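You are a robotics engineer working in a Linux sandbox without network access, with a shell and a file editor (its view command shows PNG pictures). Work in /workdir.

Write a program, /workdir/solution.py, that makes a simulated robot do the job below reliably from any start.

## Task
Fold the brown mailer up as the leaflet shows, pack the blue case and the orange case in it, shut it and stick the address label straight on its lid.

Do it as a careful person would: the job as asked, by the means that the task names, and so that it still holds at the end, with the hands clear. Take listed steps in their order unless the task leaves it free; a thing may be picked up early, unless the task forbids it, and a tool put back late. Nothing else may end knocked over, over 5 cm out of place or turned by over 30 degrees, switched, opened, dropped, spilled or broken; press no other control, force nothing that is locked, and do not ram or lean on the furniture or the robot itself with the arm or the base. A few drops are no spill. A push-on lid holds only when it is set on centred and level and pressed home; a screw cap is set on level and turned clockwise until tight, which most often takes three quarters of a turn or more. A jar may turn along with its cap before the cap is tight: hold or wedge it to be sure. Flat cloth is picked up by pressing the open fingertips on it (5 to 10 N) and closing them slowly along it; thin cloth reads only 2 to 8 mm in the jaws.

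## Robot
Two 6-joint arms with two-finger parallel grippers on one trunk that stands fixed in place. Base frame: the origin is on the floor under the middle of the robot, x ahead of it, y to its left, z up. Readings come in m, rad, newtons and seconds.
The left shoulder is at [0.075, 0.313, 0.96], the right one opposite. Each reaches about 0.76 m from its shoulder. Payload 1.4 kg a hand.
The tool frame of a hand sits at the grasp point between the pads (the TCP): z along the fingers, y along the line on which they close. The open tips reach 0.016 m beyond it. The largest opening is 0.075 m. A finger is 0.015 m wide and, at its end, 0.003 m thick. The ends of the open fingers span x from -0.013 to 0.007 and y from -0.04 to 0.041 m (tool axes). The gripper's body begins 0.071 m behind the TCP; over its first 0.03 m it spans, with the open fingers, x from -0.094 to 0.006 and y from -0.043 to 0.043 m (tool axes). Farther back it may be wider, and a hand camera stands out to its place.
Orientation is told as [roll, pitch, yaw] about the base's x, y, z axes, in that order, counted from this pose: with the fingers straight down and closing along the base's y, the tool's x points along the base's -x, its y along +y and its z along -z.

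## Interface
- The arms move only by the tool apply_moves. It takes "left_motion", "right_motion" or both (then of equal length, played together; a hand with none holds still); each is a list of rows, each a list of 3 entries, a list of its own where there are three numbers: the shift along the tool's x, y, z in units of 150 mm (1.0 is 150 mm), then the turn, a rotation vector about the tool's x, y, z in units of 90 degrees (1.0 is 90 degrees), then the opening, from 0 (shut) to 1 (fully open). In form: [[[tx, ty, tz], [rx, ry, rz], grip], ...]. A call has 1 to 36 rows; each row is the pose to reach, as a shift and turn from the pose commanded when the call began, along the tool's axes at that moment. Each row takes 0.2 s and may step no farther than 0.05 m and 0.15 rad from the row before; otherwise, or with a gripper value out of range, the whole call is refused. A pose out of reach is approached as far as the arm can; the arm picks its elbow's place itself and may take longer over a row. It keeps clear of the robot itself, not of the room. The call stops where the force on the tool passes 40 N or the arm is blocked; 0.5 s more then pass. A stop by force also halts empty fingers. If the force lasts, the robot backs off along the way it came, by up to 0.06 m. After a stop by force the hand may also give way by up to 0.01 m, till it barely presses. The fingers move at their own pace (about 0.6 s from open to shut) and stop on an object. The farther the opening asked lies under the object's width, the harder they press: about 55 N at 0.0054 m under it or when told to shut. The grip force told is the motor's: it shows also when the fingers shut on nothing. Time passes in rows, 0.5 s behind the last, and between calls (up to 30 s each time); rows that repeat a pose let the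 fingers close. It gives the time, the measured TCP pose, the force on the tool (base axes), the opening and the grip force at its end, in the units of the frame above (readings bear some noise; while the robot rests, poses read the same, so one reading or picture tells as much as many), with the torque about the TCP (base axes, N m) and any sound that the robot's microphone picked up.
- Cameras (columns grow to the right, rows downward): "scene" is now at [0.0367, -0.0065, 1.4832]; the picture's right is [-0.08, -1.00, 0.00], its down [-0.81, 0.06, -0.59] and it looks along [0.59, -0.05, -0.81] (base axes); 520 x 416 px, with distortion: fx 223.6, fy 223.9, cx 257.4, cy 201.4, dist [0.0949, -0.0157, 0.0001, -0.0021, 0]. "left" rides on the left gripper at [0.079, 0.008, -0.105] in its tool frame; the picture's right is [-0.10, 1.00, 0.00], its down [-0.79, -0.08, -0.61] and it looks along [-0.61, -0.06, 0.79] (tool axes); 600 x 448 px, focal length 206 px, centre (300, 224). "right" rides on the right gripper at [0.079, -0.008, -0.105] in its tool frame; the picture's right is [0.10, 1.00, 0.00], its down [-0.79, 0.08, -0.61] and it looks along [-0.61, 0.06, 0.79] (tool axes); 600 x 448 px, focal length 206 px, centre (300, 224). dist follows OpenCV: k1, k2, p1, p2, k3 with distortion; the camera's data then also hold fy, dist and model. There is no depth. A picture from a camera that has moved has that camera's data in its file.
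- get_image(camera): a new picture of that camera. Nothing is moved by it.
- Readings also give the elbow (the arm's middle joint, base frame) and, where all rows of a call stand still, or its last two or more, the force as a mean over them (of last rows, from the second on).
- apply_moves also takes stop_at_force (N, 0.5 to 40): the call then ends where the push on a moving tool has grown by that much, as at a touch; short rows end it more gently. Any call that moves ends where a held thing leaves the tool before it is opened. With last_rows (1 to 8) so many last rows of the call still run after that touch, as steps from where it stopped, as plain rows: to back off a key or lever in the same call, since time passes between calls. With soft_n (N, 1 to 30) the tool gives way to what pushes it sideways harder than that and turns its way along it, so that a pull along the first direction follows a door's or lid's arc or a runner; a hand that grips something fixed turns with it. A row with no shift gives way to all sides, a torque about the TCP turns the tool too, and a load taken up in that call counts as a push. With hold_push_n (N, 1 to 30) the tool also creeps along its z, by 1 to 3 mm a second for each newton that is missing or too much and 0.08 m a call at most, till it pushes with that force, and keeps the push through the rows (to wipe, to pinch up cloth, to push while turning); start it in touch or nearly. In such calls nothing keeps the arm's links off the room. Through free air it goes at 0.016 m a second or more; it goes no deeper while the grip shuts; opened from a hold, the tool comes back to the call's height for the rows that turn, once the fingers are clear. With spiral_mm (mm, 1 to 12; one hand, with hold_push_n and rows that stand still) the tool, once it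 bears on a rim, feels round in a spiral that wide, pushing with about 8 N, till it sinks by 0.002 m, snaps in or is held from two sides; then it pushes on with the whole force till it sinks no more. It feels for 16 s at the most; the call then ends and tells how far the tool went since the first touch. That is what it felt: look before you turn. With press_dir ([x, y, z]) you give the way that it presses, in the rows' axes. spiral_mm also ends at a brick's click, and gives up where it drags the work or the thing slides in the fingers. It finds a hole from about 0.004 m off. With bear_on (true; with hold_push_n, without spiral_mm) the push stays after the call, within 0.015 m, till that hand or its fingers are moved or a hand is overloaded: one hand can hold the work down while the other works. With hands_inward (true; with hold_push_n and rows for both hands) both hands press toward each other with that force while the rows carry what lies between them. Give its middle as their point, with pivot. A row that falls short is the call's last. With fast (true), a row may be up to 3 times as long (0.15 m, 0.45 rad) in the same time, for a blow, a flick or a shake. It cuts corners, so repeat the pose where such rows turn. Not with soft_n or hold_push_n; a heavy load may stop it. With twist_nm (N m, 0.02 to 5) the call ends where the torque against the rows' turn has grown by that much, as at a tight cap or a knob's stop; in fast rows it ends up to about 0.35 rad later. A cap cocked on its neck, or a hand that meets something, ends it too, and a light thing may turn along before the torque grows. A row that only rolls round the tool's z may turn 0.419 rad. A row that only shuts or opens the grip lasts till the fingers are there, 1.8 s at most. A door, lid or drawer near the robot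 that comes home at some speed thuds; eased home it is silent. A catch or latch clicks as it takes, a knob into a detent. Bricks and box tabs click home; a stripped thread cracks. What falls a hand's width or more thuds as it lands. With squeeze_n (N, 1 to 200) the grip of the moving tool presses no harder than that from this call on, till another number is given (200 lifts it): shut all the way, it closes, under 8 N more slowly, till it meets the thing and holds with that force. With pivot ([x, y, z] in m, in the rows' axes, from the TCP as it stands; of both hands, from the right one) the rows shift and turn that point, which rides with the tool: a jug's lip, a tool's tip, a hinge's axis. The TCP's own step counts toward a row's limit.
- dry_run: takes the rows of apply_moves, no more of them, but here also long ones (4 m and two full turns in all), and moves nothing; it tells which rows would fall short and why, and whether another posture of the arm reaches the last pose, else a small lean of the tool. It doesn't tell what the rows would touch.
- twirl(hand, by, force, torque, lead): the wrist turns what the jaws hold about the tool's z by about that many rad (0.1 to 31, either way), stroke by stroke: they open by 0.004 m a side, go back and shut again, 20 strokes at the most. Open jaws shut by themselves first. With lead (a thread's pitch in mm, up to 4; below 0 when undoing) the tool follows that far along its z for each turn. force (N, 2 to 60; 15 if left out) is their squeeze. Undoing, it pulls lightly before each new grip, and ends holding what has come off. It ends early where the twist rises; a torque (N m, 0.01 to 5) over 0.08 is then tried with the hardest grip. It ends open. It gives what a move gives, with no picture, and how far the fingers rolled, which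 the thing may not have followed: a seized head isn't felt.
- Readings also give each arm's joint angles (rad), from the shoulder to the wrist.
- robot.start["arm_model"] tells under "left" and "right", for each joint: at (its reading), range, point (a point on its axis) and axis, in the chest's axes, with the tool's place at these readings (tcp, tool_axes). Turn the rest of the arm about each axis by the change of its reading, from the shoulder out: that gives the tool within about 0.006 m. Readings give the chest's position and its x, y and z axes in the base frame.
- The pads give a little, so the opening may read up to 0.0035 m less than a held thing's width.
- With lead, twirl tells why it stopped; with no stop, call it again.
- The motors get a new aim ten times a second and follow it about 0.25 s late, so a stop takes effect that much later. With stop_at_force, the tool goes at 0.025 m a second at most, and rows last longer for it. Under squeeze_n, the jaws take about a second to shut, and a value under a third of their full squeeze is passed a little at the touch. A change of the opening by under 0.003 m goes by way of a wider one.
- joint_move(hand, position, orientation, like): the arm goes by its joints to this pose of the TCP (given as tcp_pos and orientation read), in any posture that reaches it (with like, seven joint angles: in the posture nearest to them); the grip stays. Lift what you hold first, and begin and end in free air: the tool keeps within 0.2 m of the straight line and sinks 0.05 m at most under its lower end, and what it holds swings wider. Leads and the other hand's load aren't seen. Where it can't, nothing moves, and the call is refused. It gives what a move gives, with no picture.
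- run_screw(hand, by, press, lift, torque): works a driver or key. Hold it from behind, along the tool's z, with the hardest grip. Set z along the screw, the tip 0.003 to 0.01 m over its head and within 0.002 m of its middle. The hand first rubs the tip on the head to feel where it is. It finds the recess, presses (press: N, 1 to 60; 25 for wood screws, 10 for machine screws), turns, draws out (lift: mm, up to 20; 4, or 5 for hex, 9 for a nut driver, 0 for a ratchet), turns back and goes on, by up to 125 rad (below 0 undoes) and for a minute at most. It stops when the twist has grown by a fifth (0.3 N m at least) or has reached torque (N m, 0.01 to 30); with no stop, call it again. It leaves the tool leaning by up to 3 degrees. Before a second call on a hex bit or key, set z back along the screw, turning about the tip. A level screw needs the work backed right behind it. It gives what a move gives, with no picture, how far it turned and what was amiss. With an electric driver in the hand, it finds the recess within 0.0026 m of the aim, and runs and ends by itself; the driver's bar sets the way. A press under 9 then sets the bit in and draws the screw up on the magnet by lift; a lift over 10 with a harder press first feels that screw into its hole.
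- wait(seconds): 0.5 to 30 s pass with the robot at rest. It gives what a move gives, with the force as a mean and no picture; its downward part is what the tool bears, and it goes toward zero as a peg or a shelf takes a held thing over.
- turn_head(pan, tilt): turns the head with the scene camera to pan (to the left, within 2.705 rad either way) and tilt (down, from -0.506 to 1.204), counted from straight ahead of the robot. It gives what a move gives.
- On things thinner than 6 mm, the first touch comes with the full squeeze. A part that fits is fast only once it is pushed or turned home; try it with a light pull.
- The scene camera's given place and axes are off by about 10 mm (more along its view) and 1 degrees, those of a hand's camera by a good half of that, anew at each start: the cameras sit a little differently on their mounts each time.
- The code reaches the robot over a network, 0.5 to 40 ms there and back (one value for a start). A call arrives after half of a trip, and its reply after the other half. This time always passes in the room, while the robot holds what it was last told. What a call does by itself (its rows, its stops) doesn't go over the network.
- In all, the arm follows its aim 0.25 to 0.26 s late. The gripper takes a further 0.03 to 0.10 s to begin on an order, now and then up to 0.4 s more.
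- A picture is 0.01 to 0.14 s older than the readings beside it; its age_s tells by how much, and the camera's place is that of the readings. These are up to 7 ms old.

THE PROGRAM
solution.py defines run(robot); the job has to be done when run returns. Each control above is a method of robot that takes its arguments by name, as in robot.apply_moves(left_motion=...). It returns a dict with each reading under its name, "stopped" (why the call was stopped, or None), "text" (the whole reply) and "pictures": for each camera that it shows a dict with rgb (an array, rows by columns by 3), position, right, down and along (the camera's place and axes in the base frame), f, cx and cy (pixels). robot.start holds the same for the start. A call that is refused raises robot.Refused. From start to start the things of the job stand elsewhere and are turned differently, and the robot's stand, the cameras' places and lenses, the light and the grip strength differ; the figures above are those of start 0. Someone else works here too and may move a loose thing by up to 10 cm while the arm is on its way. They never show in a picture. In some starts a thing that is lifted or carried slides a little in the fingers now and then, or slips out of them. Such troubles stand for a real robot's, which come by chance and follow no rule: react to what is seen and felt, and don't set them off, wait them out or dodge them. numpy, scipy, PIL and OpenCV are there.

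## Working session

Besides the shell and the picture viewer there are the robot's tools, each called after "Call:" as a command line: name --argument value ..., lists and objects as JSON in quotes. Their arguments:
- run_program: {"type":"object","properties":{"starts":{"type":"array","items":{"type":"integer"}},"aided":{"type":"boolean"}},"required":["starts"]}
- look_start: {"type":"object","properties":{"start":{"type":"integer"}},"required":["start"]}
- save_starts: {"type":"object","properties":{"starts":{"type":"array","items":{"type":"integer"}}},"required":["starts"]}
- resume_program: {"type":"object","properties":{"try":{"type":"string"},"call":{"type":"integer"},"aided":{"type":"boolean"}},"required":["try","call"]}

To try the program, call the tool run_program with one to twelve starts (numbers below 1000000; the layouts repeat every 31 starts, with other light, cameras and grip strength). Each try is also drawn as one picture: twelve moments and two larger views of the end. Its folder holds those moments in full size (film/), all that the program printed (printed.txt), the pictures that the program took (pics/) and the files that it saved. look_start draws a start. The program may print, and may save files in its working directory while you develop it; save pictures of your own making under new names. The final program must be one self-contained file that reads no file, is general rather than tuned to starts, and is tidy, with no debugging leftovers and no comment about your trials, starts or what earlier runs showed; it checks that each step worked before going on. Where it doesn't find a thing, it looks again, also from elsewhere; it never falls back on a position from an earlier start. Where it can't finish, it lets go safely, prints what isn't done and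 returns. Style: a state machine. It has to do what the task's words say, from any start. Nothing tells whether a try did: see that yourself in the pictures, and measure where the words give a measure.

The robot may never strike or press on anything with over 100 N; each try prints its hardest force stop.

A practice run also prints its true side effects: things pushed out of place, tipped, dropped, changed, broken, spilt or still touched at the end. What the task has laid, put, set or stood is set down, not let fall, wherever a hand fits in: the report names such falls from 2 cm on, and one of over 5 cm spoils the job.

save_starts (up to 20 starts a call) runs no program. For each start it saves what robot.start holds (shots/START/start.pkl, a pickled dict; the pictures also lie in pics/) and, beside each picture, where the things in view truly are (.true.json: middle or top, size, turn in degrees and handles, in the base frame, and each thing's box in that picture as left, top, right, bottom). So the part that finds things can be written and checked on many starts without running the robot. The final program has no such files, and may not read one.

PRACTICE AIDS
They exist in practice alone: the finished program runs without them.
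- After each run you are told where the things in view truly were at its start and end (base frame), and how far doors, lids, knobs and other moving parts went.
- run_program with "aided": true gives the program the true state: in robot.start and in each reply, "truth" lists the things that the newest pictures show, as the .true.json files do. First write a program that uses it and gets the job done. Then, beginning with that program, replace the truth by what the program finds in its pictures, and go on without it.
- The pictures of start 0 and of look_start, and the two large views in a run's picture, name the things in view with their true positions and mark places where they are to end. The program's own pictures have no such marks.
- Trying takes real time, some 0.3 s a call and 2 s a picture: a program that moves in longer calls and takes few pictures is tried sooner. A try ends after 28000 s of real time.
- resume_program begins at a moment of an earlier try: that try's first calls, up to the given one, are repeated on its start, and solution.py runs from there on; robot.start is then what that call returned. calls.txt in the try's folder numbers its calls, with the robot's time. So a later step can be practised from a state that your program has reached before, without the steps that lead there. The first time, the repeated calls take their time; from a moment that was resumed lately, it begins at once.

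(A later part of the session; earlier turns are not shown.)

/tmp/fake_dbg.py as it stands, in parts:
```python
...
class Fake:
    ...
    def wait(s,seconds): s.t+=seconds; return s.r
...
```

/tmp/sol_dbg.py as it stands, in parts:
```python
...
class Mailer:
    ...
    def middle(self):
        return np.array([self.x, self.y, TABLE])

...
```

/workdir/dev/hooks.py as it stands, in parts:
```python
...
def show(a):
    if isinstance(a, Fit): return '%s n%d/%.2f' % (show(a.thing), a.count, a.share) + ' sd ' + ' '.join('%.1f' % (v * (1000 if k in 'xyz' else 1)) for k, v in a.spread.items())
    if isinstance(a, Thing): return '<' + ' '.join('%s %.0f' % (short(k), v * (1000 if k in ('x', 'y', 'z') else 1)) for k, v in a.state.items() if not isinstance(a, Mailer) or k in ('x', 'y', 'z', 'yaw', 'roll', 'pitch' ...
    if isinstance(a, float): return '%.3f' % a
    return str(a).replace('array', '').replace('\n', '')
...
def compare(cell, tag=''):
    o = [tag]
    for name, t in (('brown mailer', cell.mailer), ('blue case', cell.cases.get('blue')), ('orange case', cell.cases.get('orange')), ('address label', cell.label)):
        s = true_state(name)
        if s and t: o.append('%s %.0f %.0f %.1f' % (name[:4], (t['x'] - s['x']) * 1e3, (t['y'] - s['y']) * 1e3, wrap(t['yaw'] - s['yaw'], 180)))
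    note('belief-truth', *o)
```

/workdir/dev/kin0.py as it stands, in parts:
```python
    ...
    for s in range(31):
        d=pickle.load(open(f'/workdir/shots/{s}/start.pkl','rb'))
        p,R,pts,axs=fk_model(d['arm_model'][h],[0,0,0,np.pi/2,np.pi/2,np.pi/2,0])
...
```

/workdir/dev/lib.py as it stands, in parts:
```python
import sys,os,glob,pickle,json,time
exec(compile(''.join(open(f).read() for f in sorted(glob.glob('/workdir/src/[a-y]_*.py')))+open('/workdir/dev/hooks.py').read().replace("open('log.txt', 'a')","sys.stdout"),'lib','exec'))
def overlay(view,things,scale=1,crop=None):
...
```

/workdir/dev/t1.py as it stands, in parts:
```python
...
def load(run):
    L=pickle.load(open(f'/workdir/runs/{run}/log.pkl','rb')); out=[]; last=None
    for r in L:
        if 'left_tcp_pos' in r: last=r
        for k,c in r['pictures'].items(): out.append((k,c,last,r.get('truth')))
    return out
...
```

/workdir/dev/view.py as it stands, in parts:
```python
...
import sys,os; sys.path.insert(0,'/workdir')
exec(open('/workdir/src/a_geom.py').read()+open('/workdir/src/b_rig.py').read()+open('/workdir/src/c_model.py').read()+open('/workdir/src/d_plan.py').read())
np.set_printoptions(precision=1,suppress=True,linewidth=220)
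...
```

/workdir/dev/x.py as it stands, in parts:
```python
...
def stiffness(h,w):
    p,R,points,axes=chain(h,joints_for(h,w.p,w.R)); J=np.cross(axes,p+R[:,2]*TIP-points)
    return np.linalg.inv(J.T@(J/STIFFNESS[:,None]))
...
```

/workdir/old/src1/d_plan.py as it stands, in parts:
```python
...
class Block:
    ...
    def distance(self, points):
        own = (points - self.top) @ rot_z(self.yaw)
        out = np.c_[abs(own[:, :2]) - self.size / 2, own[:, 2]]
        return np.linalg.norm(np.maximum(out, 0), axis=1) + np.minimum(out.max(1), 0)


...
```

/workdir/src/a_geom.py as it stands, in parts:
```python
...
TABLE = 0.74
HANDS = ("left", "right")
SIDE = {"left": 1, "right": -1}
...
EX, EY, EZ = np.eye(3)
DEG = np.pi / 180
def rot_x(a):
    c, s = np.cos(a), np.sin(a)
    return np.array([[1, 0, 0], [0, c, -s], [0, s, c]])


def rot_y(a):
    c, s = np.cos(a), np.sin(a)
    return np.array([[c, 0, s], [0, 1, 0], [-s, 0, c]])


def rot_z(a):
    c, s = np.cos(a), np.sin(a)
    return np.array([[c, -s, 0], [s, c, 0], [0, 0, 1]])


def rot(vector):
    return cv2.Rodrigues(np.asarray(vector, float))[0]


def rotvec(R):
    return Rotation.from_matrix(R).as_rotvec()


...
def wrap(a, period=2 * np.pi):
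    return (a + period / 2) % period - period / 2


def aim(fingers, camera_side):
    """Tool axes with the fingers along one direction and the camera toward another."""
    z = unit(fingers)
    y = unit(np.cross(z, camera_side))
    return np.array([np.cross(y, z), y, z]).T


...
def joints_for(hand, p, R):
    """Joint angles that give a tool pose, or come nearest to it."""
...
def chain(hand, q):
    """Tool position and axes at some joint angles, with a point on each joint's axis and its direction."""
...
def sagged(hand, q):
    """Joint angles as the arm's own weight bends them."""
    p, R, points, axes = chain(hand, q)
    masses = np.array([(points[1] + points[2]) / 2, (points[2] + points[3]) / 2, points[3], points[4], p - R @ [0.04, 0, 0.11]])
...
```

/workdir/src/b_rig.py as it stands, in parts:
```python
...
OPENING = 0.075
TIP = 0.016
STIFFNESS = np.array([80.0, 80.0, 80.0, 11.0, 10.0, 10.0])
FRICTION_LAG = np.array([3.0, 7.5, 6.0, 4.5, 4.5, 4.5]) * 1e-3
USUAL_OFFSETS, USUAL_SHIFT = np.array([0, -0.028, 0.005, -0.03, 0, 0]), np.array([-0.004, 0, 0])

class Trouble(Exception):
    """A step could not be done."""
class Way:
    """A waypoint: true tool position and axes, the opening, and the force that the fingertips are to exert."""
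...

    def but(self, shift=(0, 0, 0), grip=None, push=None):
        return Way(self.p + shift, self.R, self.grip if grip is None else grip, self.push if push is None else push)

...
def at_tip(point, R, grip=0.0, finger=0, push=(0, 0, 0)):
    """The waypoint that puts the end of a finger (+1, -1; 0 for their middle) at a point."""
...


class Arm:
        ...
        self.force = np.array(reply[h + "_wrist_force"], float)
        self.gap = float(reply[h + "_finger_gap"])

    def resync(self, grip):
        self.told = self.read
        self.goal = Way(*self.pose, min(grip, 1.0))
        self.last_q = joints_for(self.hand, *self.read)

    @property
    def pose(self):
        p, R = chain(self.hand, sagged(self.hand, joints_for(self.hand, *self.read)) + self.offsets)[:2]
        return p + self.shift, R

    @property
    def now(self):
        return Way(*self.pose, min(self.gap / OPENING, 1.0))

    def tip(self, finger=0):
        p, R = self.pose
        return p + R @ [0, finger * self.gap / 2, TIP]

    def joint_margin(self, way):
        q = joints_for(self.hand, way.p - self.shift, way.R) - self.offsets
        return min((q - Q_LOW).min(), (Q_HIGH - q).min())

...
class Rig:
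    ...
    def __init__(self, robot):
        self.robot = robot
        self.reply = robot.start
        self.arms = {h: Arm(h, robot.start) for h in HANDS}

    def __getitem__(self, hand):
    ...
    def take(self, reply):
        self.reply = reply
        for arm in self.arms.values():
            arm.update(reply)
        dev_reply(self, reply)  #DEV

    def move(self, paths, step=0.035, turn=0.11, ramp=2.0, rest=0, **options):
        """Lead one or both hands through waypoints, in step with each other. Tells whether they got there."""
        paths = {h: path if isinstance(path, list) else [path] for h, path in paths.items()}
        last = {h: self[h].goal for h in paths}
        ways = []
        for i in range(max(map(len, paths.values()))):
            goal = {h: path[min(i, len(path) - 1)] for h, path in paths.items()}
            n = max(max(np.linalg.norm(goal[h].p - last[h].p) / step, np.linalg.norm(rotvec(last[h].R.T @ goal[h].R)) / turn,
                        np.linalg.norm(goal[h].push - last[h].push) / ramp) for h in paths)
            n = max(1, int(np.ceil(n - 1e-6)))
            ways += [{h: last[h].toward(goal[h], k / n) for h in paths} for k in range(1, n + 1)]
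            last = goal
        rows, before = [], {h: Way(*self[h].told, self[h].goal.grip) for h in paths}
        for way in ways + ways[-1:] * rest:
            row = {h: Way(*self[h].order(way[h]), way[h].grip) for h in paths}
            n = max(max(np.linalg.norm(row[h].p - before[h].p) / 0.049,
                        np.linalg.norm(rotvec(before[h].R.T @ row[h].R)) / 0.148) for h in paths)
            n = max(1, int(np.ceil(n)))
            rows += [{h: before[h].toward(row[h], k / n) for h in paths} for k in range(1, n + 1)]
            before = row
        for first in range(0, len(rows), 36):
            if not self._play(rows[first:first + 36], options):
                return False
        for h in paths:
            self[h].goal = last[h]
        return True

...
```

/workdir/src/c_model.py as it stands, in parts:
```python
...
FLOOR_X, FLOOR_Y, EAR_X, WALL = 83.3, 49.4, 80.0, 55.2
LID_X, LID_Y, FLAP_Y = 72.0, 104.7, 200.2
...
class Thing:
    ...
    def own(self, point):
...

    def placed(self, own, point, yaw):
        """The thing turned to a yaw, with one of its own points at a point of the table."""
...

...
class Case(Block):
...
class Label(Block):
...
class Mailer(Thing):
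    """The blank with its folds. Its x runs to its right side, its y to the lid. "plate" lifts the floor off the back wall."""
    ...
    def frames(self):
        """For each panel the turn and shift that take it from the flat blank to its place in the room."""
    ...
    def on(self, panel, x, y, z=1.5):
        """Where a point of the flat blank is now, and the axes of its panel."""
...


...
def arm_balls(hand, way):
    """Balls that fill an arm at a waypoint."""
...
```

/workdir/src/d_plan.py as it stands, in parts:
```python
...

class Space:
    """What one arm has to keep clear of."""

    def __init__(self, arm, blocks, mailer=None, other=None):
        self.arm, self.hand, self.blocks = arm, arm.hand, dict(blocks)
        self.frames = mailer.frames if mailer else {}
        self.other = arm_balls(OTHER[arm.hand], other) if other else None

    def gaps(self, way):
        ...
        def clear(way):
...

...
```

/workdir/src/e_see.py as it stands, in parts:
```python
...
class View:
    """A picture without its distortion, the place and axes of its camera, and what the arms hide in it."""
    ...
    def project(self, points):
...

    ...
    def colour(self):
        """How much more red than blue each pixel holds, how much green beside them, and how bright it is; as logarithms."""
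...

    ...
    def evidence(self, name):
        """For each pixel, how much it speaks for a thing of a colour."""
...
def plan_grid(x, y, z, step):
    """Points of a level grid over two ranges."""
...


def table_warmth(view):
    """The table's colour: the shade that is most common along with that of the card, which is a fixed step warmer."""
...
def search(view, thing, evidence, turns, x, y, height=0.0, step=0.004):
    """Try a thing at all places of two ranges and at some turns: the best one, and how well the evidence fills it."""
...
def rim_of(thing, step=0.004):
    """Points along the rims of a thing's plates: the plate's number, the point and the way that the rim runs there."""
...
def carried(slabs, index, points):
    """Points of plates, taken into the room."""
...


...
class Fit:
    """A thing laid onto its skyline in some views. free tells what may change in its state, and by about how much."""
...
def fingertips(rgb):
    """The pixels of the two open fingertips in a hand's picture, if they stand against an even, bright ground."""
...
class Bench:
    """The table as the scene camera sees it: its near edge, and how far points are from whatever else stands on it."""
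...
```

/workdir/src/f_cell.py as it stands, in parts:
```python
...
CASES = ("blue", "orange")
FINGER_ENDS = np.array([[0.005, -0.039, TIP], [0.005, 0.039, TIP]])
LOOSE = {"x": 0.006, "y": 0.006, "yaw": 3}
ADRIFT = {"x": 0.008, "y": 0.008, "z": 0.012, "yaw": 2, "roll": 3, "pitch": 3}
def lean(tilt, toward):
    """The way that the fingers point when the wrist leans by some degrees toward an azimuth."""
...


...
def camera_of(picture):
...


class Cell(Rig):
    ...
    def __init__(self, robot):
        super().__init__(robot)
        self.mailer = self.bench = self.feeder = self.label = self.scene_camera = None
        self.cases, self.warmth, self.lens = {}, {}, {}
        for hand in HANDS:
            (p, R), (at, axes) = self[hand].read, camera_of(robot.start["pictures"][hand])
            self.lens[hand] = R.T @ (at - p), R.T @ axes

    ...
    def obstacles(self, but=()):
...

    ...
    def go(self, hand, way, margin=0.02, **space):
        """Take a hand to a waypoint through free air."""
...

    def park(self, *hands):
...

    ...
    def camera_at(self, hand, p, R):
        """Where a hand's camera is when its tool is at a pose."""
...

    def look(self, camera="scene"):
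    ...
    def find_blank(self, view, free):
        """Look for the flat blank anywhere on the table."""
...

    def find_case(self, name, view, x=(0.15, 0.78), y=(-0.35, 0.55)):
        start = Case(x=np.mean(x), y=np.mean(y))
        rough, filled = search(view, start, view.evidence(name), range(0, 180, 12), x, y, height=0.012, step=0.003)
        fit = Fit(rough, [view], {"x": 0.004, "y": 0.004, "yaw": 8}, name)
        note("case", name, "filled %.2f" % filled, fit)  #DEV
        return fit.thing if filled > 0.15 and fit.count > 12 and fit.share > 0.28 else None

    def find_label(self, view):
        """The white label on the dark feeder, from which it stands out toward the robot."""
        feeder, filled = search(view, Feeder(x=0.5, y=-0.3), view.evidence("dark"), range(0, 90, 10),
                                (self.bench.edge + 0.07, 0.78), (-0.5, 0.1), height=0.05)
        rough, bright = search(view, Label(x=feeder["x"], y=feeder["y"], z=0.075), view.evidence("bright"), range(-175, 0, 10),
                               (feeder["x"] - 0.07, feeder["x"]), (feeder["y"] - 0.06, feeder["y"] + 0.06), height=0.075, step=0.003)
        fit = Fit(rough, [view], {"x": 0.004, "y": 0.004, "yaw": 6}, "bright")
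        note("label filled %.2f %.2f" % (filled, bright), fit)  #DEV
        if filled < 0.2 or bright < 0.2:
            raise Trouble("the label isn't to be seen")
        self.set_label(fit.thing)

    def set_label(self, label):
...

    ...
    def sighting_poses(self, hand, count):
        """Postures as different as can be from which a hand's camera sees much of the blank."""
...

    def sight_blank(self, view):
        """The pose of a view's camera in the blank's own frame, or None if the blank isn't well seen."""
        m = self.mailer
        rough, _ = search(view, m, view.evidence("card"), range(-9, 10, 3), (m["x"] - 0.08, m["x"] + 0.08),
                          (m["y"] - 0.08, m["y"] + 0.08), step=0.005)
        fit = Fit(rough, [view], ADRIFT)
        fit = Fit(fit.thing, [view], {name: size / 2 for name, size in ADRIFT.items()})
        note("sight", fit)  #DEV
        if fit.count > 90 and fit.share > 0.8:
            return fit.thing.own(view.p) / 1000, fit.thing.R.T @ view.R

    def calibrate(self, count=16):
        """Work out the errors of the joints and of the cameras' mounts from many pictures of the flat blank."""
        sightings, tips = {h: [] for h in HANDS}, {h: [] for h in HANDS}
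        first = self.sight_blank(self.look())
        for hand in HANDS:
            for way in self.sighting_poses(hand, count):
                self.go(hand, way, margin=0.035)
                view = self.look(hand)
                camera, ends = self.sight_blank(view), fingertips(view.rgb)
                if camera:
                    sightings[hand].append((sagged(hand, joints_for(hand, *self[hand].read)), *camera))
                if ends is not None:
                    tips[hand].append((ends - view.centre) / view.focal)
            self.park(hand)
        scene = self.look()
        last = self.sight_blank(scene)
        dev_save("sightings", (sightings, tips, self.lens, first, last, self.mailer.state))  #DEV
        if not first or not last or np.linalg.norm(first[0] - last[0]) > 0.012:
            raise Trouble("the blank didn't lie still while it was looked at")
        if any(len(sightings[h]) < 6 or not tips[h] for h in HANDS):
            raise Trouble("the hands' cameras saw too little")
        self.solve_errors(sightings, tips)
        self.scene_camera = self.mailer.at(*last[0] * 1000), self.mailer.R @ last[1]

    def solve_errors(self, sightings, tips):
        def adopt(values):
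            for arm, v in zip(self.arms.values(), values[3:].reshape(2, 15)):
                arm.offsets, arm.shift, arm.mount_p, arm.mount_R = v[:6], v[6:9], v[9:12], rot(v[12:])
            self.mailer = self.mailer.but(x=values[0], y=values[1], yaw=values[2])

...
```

```bash
cd /workdir; python - <<'E'
s=open('src/b_rig.py').read()
s=s.replace("np.array([0, -0.028, 0.005, -0.03, 0, 0]), np.array([-0.004, 0, 0])","np.array([0, -0.03, 0.01, 0, 0, 0]), np.array([0.004, 0, -0.001])")
s=s.replace('''        self.reply = robot.start
        self.arms''','''        self.reply = robot.start
        self.clicks = 0
        self.arms''')
s=s.replace('''        self.reply = reply
        for arm in''','''        self.reply = reply
        self.clicks += "heard: click" in reply["text"]
        for arm in''')
s=s.replace('''    def move(self, paths,''','''    def wait(self, seconds):
        self.take(self.robot.wait(seconds=seconds))

    def move(self, paths,''')
s=s.replace('''    def joint_margin(self, way):''','''    def stiffness(self, way):
        """The force that each metre of lag at the fingertips stands for."""
        p, R, points, axes = chain(self.hand, joints_for(self.hand, way.p, way.R))
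        levers = np.cross(axes, way.tip - points)
        return np.linalg.inv(levers.T @ (levers / STIFFNESS[:, None]))

    def joint_margin(self, way):''')
s=s.replace('''    def but(self, shift=(0, 0, 0), grip=None, push=None):''','''    @property
    def tip(self):
        return self.p + self.R[:, 2] * TIP

    def back(self, distance, grip=None):
        """The waypoint drawn back along the fingers, with no push."""
        return self.but(-self.R[:, 2] * distance, grip, (0, 0, 0))

    def but(self, shift=(0, 0, 0), grip=None, push=None):''')
open('src/b_rig.py','w').write(s)

s=open('src/d_plan.py').read()
s=s.replace('''class Space:''','''def best_of(options, gaps_of, enough):
    """Of some (cost, option) pairs the one that gains most: its least gap, up to enough, less its cost. Also that gap."""
    best, gain, room = None, -np.inf, -np.inf
    for cost, option in sorted(options, key=lambda pair: pair[0]):
        if enough - cost <= gain:
            break
        least = enough
        for gap in gaps_of(option):
            least = min(least, gap)
            if least - cost <= gain:
                break
        else:
            best, gain, room = option, least - cost, least
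    return best, room


class Space:''')
open('src/d_plan.py','w').write(s)

s=open('src/f_cell.py').read()
a=s.index("    def sight_blank(self, view):")
s=s[:a]+'''    def sight_blank(self, view):
        """The pose of a view's camera in the blank's own frame, or None if the blank isn't well seen."""
        m = self.mailer
        rough, _ = search(view, m, view.evidence("card"), range(-9, 10, 3), (m["x"] - 0.08, m["x"] + 0.08),
                          (m["y"] - 0.08, m["y"] + 0.08), step=0.005)
        for start in (m, rough):
            fit = Fit(start, [view], ADRIFT)
            fit = Fit(fit.thing, [view], {name: size / 2 for name, size in ADRIFT.items()})
            if fit.count > 90 and fit.share > 0.8:
                return fit.thing.own(view.p) / 1000, fit.thing.R.T @ view.R

    def calibrate(self, count=11):
        """Work out the errors of the joints and of the cameras' mounts from many pictures of the flat blank."""
        shots, tips = [], {h: [] for h in HANDS}
        first = self.sight_blank(self.look())
        for hand in HANDS:
            for way in self.sighting_poses(hand, count):
                self.go(hand, way, margin=0.035)
                view = self.look(hand)
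                shots.append([hand, sagged(hand, joints_for(hand, *self[hand].read)), view, None])
                ends = fingertips(view.rgb)
                if ends is not None:
                    tips[hand].append((ends - view.centre) / view.focal)
            self.park(hand)
        last = self.sight_blank(self.look())
        if not first or not last or np.linalg.norm(first[0] - last[0]) > 0.012:
            raise Trouble("the blank didn't lie still while it was looked at")
        for _ in range(3):
            for shot in shots:
                hand, q, view, sighting = shot
                view.p, view.R = self.camera_by_joints(hand, q)
                shot[3] = sighting or self.sight_blank(view)
            self.solve_errors([(hand, q, *sighting) for hand, q, _, sighting in shots if sighting], tips)
            if all(shot[3] for shot in shots):
                break
        note("sightings", [sum(1 for shot in shots if shot[0] == h and shot[3]) for h in HANDS], [len(tips[h]) for h in HANDS])  #DEV
        if any(not tips[h] or sum(1 for shot in shots if shot[0] == h and shot[3]) < 6 for h in HANDS):
            raise Trouble("the hands' cameras saw too little")
        self.scene_camera = self.mailer.at(*last[0] * 1000), self.mailer.R @ last[1]

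    def camera_by_joints(self, hand, q):
        p, R = chain(hand, q + self[hand].offsets)[:2]
        return self.camera_at(hand, p + self[hand].shift, R)

    def solve_errors(self, sightings, tips):
        """Fit the blank's place and each arm's joint offsets, shift and camera mount to the sightings and the fingertips."""
        def adopt(values):
            for arm, v in zip(self.arms.values(), values[3:].reshape(2, 15)):
                arm.offsets, arm.shift = v[:6], v[6:9] + v[3] * SHIFT_PER_WRIST_OFFSET
                arm.mount_p, arm.mount_R = v[9:12], rot(v[12:])
            self.mailer = self.mailer.but(x=values[0], y=values[1], yaw=values[2])

        def misses(values):
            adopt(values)
            out = [(values - usual) / spread]
            for hand, q, at, axes in sightings:
                p, R = self.camera_by_joints(hand, q)
                turn = rotvec(R @ (self.mailer.R @ axes).T)
                out += [(p - self.mailer.at(*at * 1000) + np.cross(turn, -EZ * at[2])) / 0.001, turn / (0.3 * DEG)]
            for hand in HANDS:
                if tips[hand]:
                    p, R = self.camera_at(hand, np.zeros(3), np.eye(3))
                    ends = (FINGER_ENDS - p) @ R
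                    out.append((ends[:, :2] / ends[:, 2:] - np.median(tips[hand], 0)).ravel() / 0.0015)
            return np.concatenate(out)

        usual = np.r_[self.mailer["x"], self.mailer["y"], self.mailer["yaw"], np.tile(np.r_[USUAL_OFFSETS, USUAL_SHIFT, np.zeros(6)], 2)]
        spread = np.r_[0.03, 0.03, 3, np.tile([0.008, 0.008, 0.012, 0.05, 0.03, 0.04] + [0.004] * 3 + [0.008] * 3 + [0.012] * 3, 2)]
        solution = least_squares(misses, usual, x_scale=spread, loss="soft_l1", f_scale=1.5, max_nfev=20)
        adopt(solution.x)
        note("solved rms %.2f" % np.sqrt(np.mean(solution.fun ** 2)), *[(np.degrees(a.offsets), a.shift * 1e3) for a in self.arms.values()])  #DEV
        for arm in self.arms.values():
            arm.goal = Way(*arm.pose, arm.goal.grip)
'''
s=s.replace('''LOOSE = {''','''SHIFT_PER_WRIST_OFFSET = np.array([0.19, 0, -0.04])
LOOSE = {''')
s=s.replace("if filled < 0.2 or bright < 0.2:","if filled < 0.05 or bright < 0.25 or fit.share < 0.5:")
s=s.replace('''        note("case", name, "filled %.2f" % filled, fit)  #DEV\n''','''        note("case", name, "filled %.2f" % filled, fit)  #DEV\n''')
open('src/f_cell.py','w').write(s)
E
cat > src/g_poses.py <<'E'


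# ---------------------------------------------------------------- waypoints on the mailer (degrees and millimetres)

FRONT_GRASP = (42, 22, 33)
SIDE_SWING = {"left": 25, "right": 28}


def heading(azimuth, rise, swing=0, camera=1):
    """Tool axes with one pad above the other: the wrist lies toward an azimuth, raised, then swung toward the camera's side."""
    return rot_z(azimuth * DEG) @ aim(lean(90 - rise, 0), EY * camera) @ rot_y(-swing * DEG)


def across(hand, forward, outward):
    """Tool axes with the jaws across the front and back of the box, leaning to its front and to the hand's own side."""
    s = -SIDE[hand]
    return rot_x(forward * DEG) @ rot_y(s * outward * DEG) @ aim(-EZ, s * EX)


def astride(hand, outward, forward):
    """Tool axes with the jaws across a side wall, leaning to the hand's own side and to the front."""
    return rot_y(-SIDE[hand] * outward * DEG) @ rot_x(forward * DEG) @ aim(-EZ, -EY)


def finger_toward(R, way):
    return np.sign(R[:, 1] @ way)


def turned(way, point, vector, shift=(0, 0, 0)):
    Q = rot(vector)
    return Way(point + Q @ (way.p - point) + shift, Q @ way.R, way.grip, way.push)


def side_folds(hand, outer, rolled):
    """The folds of a side: its outer wall, and the two creases that roll the inner wall over it."""
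    return {hand + " outer": outer, hand + " top": rolled / 2, hand + " inner": rolled / 2}


def side_done(hand):
    return side_folds(hand, 90, 180) | {hand + " front ear": 89, hand + " back ear": 89, "back": 83}


def end_way(m, lift, r, tilt, grip, above=0, inward=0, up=0, down=0):
    """The left hand's lower fingertip at the end of the flat left side, which is lifted by an angle."""
    along, normal = rot_y(lift * DEG) @ -EX, rot_y(lift * DEG) @ EZ
    R = m.R @ heading(180, 90 - tilt)
    return at_tip(m.at(*[-FLOOR_X, -24, 1.5] + along * r + normal * above), R, grip, finger_toward(R, -EZ),
                  m.way(*normal * up - along * inward - EZ * down))


def lifted_way(m):
    """The left hand holding the end of the left side so high that the front wall stands out into the air."""
    return at_tip(m.at(-187, -20, 100), m.R @ rot_x(-22 * DEG) @ heading(180, 5), push=(0, 0, 0.3))


def hanging(m):
    """The blank as it hangs from that hand, with its flap on the table."""
    x, y, _ = m.at(5, 2, 0)
    return m.but(x=x, y=y, z=0.069, yaw=m["yaw"] - 3, roll=8, pitch=-18)


def handover_way(m, lifted, grip):
    """The right hand round the front wall of the hanging blank."""
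    x, r, swing = FRONT_GRASP
    return at_tip(lifted.on("front", x, -FLOOR_Y - r)[0], m.R @ heading(-95, 27, swing + 2), grip)


def front_way(m, grasp, push=(0, 0)):
    """The right hand on the front wall, wherever the folds put that. The push is to the back and up."""
    x, r, swing = grasp
    point, Q = m.on("front", x, -FLOOR_Y - r)
    return at_tip(point, Q @ heading(-90, 0, swing), push=m.way(0, *push))


def spun(m, to, t):
    """The mailer part of the way to another place, turning about the middle of its back crease."""
    return m.placed((0, FLOOR_Y), m.at(0, FLOOR_Y, 0) * (1 - t) + to.at(0, FLOOR_Y, 0) * t, m["yaw"] + (to["yaw"] - m["yaw"]) * t)


def side_way(m, hand, outer, rolled, tilt, r=38, y=-8, off=6, above=0, grip=0, press=0, pull=(0, 0)):
    """A fingertip on the outside of a side's inner wall, r from its crease. The pull is outward and up."""
    s = -SIDE[hand]
    point, Q = m.but(side_folds(hand, outer, rolled)).on(hand + " inner", s * (145 + r), y, -off)
    R = m.R @ astride(hand, tilt, SIDE_SWING[hand])
    return at_tip(point + EZ * above / 1000, R, grip, finger_toward(R, m.R @ rot_y(s * tilt * DEG) @ EX * -s),
                  Q[:, 2] * press + m.way(s * pull[0], 0, pull[1]))


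def side_grip(m, hand, grip=0, down=0):
    """The jaws round a finished side wall."""
    return at_tip(m.at(-SIDE[hand] * 80, 0, 14), m.R @ astride(hand, 0, 25), grip, push=-EZ * down)


def case_grip(case, grip):
    """The jaws round a case, leaning along it so that they can go down into the box with it."""
    return at_tip(case.at(0, 0, 8), case.R @ astride("left", 0, 25), grip)


def flap_grip(m, hand, tilt, r, grip, push=(0, 0)):
    """The jaws round the tuck flap, r from its crease. The push is to the back and up."""
    return at_tip(m.on("flap", -SIDE[hand] * 25, FLAP_Y + r)[0], m.R @ across(hand, tilt, 30), grip, push=m.way(0, *push))


def flap_press(m, tilt, grip, off=2, press=0, down=0):
    """The left hand's front fingertip on the outside of the tuck flap."""
    point, Q = m.on("flap", -12, FLAP_Y + 37, -off)
    R = m.R @ across("left", tilt, 35)
    return at_tip(point, R, grip, finger_toward(R, m.way(0, -1, 0)), Q[:, 2] * press - EZ * down)


def flap_span(m, tilt, r, down, forward=0):
    """The left hand's front fingertip on the tuck flap and its other one on the lid, which keeps the flap bent."""
    point, (crease, Q) = m.on("flap", -12, FLAP_Y + r, 0)[0], m.on("lid", -12, FLAP_Y, 0)
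    R = m.R @ across("left", tilt, 35)
    front = finger_toward(R, m.way(0, -1, 0))
    gap = (crease - point) @ Q[:, 2] / (-front * R[:, 1] @ Q[:, 2])
    return at_tip(point, R, gap / OPENING, front, m.way(0, -forward, -down))


def lid_press(m, off=0, press=0):
    """The right hand's closed fingertips on the lid."""
    point, Q = m.on("lid", 45, LID_Y + 75, -off)
    return at_tip(point, m.R @ across("right", 0, 40), push=Q[:, 2] * press)


def label_way(thing, x, y, z, grip, rise=25, down=0):
    """The right hand as it holds the label, in the label's own frame or in the box's."""
    return at_tip(thing.at(x, y, z), thing.R @ heading(-90, rise), grip, push=-EZ * down)


def wipe_way(m, x, y, z, down=0):
    return at_tip(m.at(x, y, z), m.R @ aim(lean(30, 160), -EX), push=-EZ * down)
E
cat > src/h_layout.py <<'E'


# ---------------------------------------------------------------- choosing where on the table each piece of work is done

WALLS_UP = {"front": 90, "back": 75}
BOXED = side_done("left") | side_done("right") | {"front": 82}
WINGS_IN = {"left wing": 95, "right wing": 95}
SHUT = BOXED | WINGS_IN | {"front": 88, "back": 90, "lid": 90, "flap": 90}
LABEL_X = 18
BLANK_MIDDLE = np.array([0.0, 40.0])


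def scoop_scenes(m):
    for r, tilt in ((123, 10), (124, 42), (98, 62)):
        yield m, {"left": end_way(m, 0, r, tilt, 0.3, above=-1)}


def handover_scenes(m):
    way = handover_way(m, hanging(m), 0.9)
    yield hanging(m), {"left": lifted_way(m), "right": way}
    yield hanging(m), {"left": lifted_way(m).back(0.04, 0.6), "right": way.back(0.06)}


def raising_scenes(m):
    for plate, front in ((20, 8), (50, 3), (84, 2)):
        yield m.but(plate=plate, front=front), {"right": front_way(m.but(plate=plate, front=front), FRONT_GRASP)}


def creasing_scenes(m):
    for plate in (84, 115, 145):
        yield m.but(plate=plate), {"right": front_way(m.but(plate=plate), FRONT_GRASP)}
    for turn in (25, 50):
        yield spun(m, m.but(yaw=m["yaw"] + turn), 1).but(plate=80), {}


def side_scenes(m, hand):
    m = m.but(WALLS_UP | (side_done("left") if hand == "right" else {}))
    holder = {"right": front_way(m, FRONT_GRASP)} if hand == "left" else {"left": side_grip(m, "left")}
    yield m, holder | {hand: side_way(m, hand, 0, 0, 60, r=78, above=20)}
    for outer, rolled, tilt, grip in ((50, 0, 42, 0), (92, 30, 5, 0), (92, 95, 0, 0.8), (92, 180, 0, 0.2)):
        yield m.but(side_folds(hand, outer, rolled)), {hand: side_way(m, hand, outer, rolled, tilt, grip=grip)}
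    if hand == "left":
        yield m.but(front=8, plate=40), {"right": front_way(m.but(front=8, plate=40), FRONT_GRASP)}


def closing_scenes(m):
    m = m.but(BOXED)
    for hand in HANDS:
        yield m, {hand: flap_grip(m.but(flap=10), hand, 25, 14, 0.8).back(0.05)}
    yield m, {"right": flap_grip(m.but(lid=-24, flap=118), "right", 85, 12, 0)}
    yield m, {"left": flap_press(m.but(flap=60), 5, 1, off=25)}
    yield m, {"left": flap_span(m.but(back=90, lid=73, flap=104), 20, 26, 0), "right": lid_press(m.but(lid=84))}
    for x in (-30, 30):
        yield m, {"left": case_grip(Case(x=m.at(x, 0, 0)[0], y=m.at(x, 0, 0)[1], yaw=m["yaw"]), 0.7)}
    yield m, {"right": label_way(m, LABEL_X, -40, 68, 0.16), "left": wipe_way(m, LABEL_X, 30, 58)}


# For each piece of work: where the mailer best lies for it (x, y, yaw), and some moments of it.
STATIONS = {
    "scoop": ((0.43, 0.08, -70), scoop_scenes),
    "handover": ((0.445, 0.11, -58), handover_scenes),
    "raising": ((0.425, 0.08, -66), raising_scenes),
    "creasing": ((0.385, 0.153, -150), creasing_scenes),
    "left": ((0.432, 0.05, -78), lambda m: side_scenes(m, "left")),
    "right": ((0.44, 0.12, -85), lambda m: side_scenes(m, "right")),
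    "closing": ((0.4, 0.06, -90), closing_scenes)}


def rim_points(thing, step=0.02):
    slabs = thing.slabs()
    corners = [outline @ R.T + t for R, t, outline, _ in slabs]
    return np.vstack(corners + [carried(slabs, *rim_of(thing, step)[:2])])


BLANK_RIM = rim_points(Mailer(), 0.03) - [0, 0, TABLE]


def blank_between(a, b, t):
    """The flat blank part of the way between two places, turning about its middle."""
    return a.placed(BLANK_MIDDLE, a.at(*BLANK_MIDDLE, 0) * (1 - t) + b.at(*BLANK_MIDDLE, 0) * t, a["yaw"] + (b["yaw"] - a["yaw"]) * t)


def strokes_between(a, b):
    """The places at which the strokes end that slide the blank from one place to another."""
    n = max(abs(b["yaw"] - a["yaw"]) / 52, np.linalg.norm(b.at(*BLANK_MIDDLE, 0) - a.at(*BLANK_MIDDLE, 0)) / 0.17)
    return [blank_between(a, b, k / np.ceil(n)) for k in range(1, int(np.ceil(n)) + 1)] if n > 0.02 else []


def swept(places):
    """The blank's rim all along its way through some places."""
    steps = [blank_between(a, b, t) for a, b in zip(places, places[1:]) for t in (0.2, 0.4, 0.6, 0.8, 1)]
    return [BLANK_RIM @ m.R.T + m.middle for m in steps]


class Layout(Cell):
    """The robot with a plan of its table."""

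    def __init__(self, robot):
        super().__init__(robot)
        self.stations = {}

    def scene_gaps(self, scenes, but=()):
        """The room that the mailer and the arms have in some scenes: to other things, to the joints' stops and on the table."""
        things = self.obstacles(but)
        for m, ways in scenes:
            for hand, way in ways.items():
                yield 0.012 + 0.15 * self[hand].joint_margin(way) if self[hand].joint_margin(way) > 0 else self[hand].joint_margin(way)
                yield Space(self[hand], things).gap(way, ("table", "joints"))
                if way.tip[2] < TABLE + 0.012 and hand == "left":
                    yield way.tip[0] - self.bench.edge
            rim = rim_points(m, 0.04)
            yield min(thing.distance(rim).min() for thing in things.values())
            yield min(m.at(x, -FLOOR_Y, 0)[0] for x in (-FLOOR_X, FLOOR_X)) - self.bench.edge + 0.025 + m["z"] + m["plate"]

    def choose_station(self, name, but=()):
        (x, y, yaw), scenes = STATIONS[name]
        options = [(0.06 * np.hypot(dx, 0.6 * dy) + 1.5e-4 * abs(turn), Mailer(x=x + dx, y=y + dy, yaw=yaw + turn))
                   for dx in np.arange(-0.04, 0.081, 0.01) for dy in np.arange(-0.06, 0.141, 0.02) for turn in range(-15, 16, 5)]
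        self.stations[name], room = best_of(options, lambda m: self.scene_gaps(scenes(m), but), 0.022)
        note("station", name, self.stations[name], "room %.0f" % (room * 1000))  #DEV

    def slide_path(self, but=()):
        """The places through which the blank slides to the first station in few strokes and clear of everything."""
        start, goal, things = self.mailer, self.stations["scoop"], self.obstacles(but).values()
        options, short = [], wrap(goal["yaw"] - start["yaw"], 360)
        for turn in [short] + [short - 360 * np.sign(short)] * (abs(short) > 120):
            end = goal.but(yaw=start["yaw"] + turn)
            stops = [[]] + [[start.placed(BLANK_MIDDLE, (x, y), start["yaw"] + turn * t) for t in shares]
                            for x in np.arange(0.37, 0.55, 0.035) for y in np.arange(-0.04, 0.22, 0.035) for shares in ((0.2,), (0.5,), (0, 1))]
            for places in ([start, *between, end] for between in stops):
                path = [start] + [m for a, b in zip(places, places[1:]) for m in strokes_between(a, b)]
                length = sum(np.linalg.norm(b.at(*BLANK_MIDDLE, 0) - a.at(*BLANK_MIDDLE, 0)) for a, b in zip(path, path[1:]))
                options.append((0.003 * len(path) + 0.02 * length, path))

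        def gaps(path):
            yield min(m.at(*BLANK_MIDDLE, 0)[0] for m in path[1:] or path) - self.bench.edge - 0.05
            for k, rim in enumerate(swept(path)):
                yield min(thing.distance(rim).min() for thing in things) + (0.008 if k == 0 else 0)

        path, room = best_of(options, gaps, 0.02)
        note("slide path", *path[1:], "room %.0f" % (room * 1000))  #DEV
        return path

    def work_balls(self):
        """Balls that fill what the mailer and the hands will sweep near the table."""
        parts = [np.c_[rim, np.zeros(len(rim))] for rim in swept(self.slide_path(but=CASES))]
        for name, (_, scenes) in STATIONS.items():
            for m, ways in scenes(self.stations[name]):
                rim = rim_points(m)
                parts += [np.c_[rim, np.zeros(len(rim))]] + [arm_balls(hand, way) for hand, way in ways.items()]
        balls = np.vstack(parts)
        return balls[balls[:, 2] - balls[:, 3] < TABLE + 0.05]

    def case_room(self, name, case, mailer):
        """The room that the left hand has for taking up a case from the end that it leans to."""
        space = self.space("left", mailer, but=(name, "other arm"))
        ways = [case_grip(case, 0.9).but(EZ * up) for up in (0, 0.05)]
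        flat = [panel for panel, (R, t) in space.frames.items() if R[2, 2] > 0.99 and t[2] < TABLE + 0.004]
        return min(space.gap(way, ["table"] + flat) for way in ways)

    def parking_place(self, name, balls):
        """A place for a case that is out of the way, and from which it can be packed later."""
        case, box, rim = self.cases[name], self.stations["closing"].but(BOXED), rim_points(self.mailer)
        others = self.obstacles([name]).values()
        options = [(0.01 * np.hypot(x - case["x"], y - case["y"]) + 3e-5 * abs(yaw + 90), Case(x=x, y=y, yaw=yaw))
                   for x in np.arange(self.bench.edge + 0.04, 0.68, 0.015) for y in np.arange(0.1, 0.56, 0.015) for yaw in (-150, -120, -90, -60, -35)]

        def gaps(place):
            yield (place.distance(balls[:, :3]) - balls[:, 3]).min()
            yield place.distance(rim).min()
            corners = rim_points(place)
            yield min(thing.distance(corners - EZ * 0.006).min() for thing in others) + 0.005
            yield corners[:, 0].min() - self.bench.edge + 0.015
            yield self.case_room(name, place, box) + 0.008
            yield self.case_room(name, place, self.mailer) + 0.008

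        place, room = best_of(options, gaps, 0.025)
        note("parking", name, place, "room %.0f" % (room * 1000))  #DEV
        return place, room
E
cat > /tmp/c.py <<'E'
import sys; sys.path.insert(0,'/workdir/dev')
from lib import *
class R: pass
import builtins
LOG=open(os.devnull,'w'); out=[]
def note(*a):
    if a[0] in('station','parking'): out.append('%s %s %s'%(a[1][:5],show(a[2]).replace('x ','').replace('y ','').replace('yaw ','')[1:-1],a[3][4:]))
    if a[0]=='slide path': out.append('slide %d%s'%(len(a)-2,a[-1][4:]))
for s in map(int,sys.argv[1:]):
    r=R(); r.start=d=pickle.load(open(f'/workdir/shots/{s}/start.pkl','rb')); T={t['name']:t for f in glob.glob(f'/workdir/shots/{s}/pics/*.true.json') for t in json.load(open(f))['things']}
    c=Layout(r); pic=d['pictures']['scene']; t0=time.time()
    v=View(pic,*camera_of(pic),None,np.vstack([arm_balls(h,c[h].now) for h in HANDS])); v.warmth=table_warmth(v)
    c.mailer=c.find_blank(v,ADRIFT).thing.but(z=0,roll=0,pitch=0); t=T['brown mailer']; m=Mailer(x=t['centre'][0],y=t['centre'][1],yaw=t['yaw'])
    c.mailer=m; k=c.sight_blank(v)
    if k: v.p,v.R=m.at(*k[0]*1000),m.R@k[1]
    c.cases={n:Case(x=T[n+' case']['centre'][0],y=T[n+' case']['centre'][1],yaw=T[n+' case']['yaw']) for n in CASES if n+' case' in T}
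    t=T['address label']; c.set_label(Label(x=t['centre'][0],y=t['centre'][1],z=.075,yaw=t['yaw']))
    class A:
        def __init__(s,h): s.b=arm_balls(h,c[h].now)
    v2=v; bare=v.colour[0].copy(); 
    hid=cv2.dilate(np.uint8(v.open<.5),np.ones((7,7),np.uint8))>0; inside=v.project(np.array([[.1,.37,.74],[.9,.37,.74]]))
    yy,xx=np.mgrid[:416,:520]; grid_y=v.project(plan_grid((0.3,0.75),(-.1,.37),TABLE,.002)).reshape(-1,2); mk=np.zeros((416,520),np.uint8); mk[np.int32(grid_y[:,1]),np.int32(grid_y[:,0])]=1; hid&=cv2.dilate(mk,np.ones((3,3),np.uint8))>0
    b=abs(v.colour[0]-v.warmth)<.03; tl=v.table_light; v.colour[0][hid]=v.warmth; v.colour[1][hid]=np.median(v.colour[1][b]); v.colour[2][hid]=tl
    c.bench=Bench(v,[m,c.feeder,c.label,*c.cases.values()])
    for n in STATIONS: c.choose_station(n,but=CASES)
    B=c.work_balls()
    for n in c.cases: c.cases[n],_=c.parking_place(n,B)
    print(s,'e%.2f'%c.bench.edge,' | '.join(out),'%.0fs'%(time.time()-t0),flush=True); out.clear()
E
timeout 550 python /tmp/c.py 13 0 2 4 9
```

```text
   0 station scoop <x 430 y 60 yaw -70> room 22
   0 station handover <x 465 y 70 yaw -58> room 20
   0 station raising <x 425 y 80 yaw -66> room 22
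   0 station creasing <x 385 y 153 yaw -150> room 22
   0 station left <x 412 y 10 yaw -83> room 22
   0 station right <x 440 y 140 yaw -85> room 22
   0 station closing <x 430 y 60 yaw -90> room 22
   0 slide path <x 400 y 61 yaw -84> <x 430 y 60 yaw -70> room 20
   0 parking blue <x 608 y 295 yaw -90> room 25
   0 parking orange <x 518 y 340 yaw -150> room 16
13 e0.30  7s
   0 station scoop <x 490 y 60 yaw -60> room 21
   0 station handover <x 465 y 130 yaw -58> room 22
   0 station raising <x 445 y 100 yaw -76> room 22
   0 station creasing <x 385 y 153 yaw -150> room 22
   0 station left <x 432 y 110 yaw -73> room 22
   0 station right <x 430 y 220 yaw -70> room 21
   0 station closing <x 430 y 60 yaw -90> room 22
   0 slide path <x 470 y 172 yaw -93> <x 490 y 60 yaw -60> room 20
   0 parking blue <x 613 y 355 yaw -90> room 22
   0 parking orange <x 568 y 415 yaw -35> room 10
0 e0.35  12s
   0 station scoop <x 390 y 60 yaw -80> room 15
   0 station handover <x 485 y 70 yaw -63> room 0
   0 station raising <x 385 y 100 yaw -56> room 21
   0 station creasing <x 375 y 153 yaw -150> room 22
   0 station left <x 432 y 50 yaw -83> room 9
   0 station right <x 440 y 200 yaw -85> room 22
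   0 station closing <x 430 y 60 yaw -90> room 22
   0 slide path <x 390 y 60 yaw -80> room 20
   0 parking blue <x 633 y 310 yaw -90> room 25
   0 parking orange <x 528 y 325 yaw -90> room 15
2 e0.20  12s
   0 station scoop <x 440 y 100 yaw -60> room 14
   0 station handover <x 465 y 110 yaw -53> room 1
   0 station raising <x 415 y 100 yaw -66> room 18
   0 station creasing <x 385 y 173 yaw -150> room 22
   0 station left <x 462 y 110 yaw -63> room 20
   0 station right <x 430 y 180 yaw -100> room 13
   0 station closing <x 430 y 60 yaw -90> room 22
   0 slide path <x 401 y 142 yaw -101> <x 440 y 100 yaw -60> room 14
   0 parking blue <x 553 y 370 yaw -90> room 25
   0 parking orange <x 433 y 400 yaw -60> room 22
4 e0.26  12s
   0 station scoop <x 390 y 60 yaw -85> room 22
   0 station handover <x 495 y 150 yaw -48> room 12
   0 station raising <x 415 y 100 yaw -66> room 20
   0 station creasing <x 385 y 153 yaw -150> room 22
   0 station left <x 462 y 110 yaw -63> room 20
   0 station right <x 420 y 200 yaw -95> room 22
   0 station closing <x 430 y 60 yaw -90> room 22
   0 slide path <x 446 y 210 yaw 171> <x 408 y 146 yaw 223> <x 390 y 60 yaw 275> room 20
   0 parking blue <x 368 y 415 yaw -35> room 19
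   0 parking orange <x 563 y 370 yaw -90> room 15
9 e0.25  12s
```

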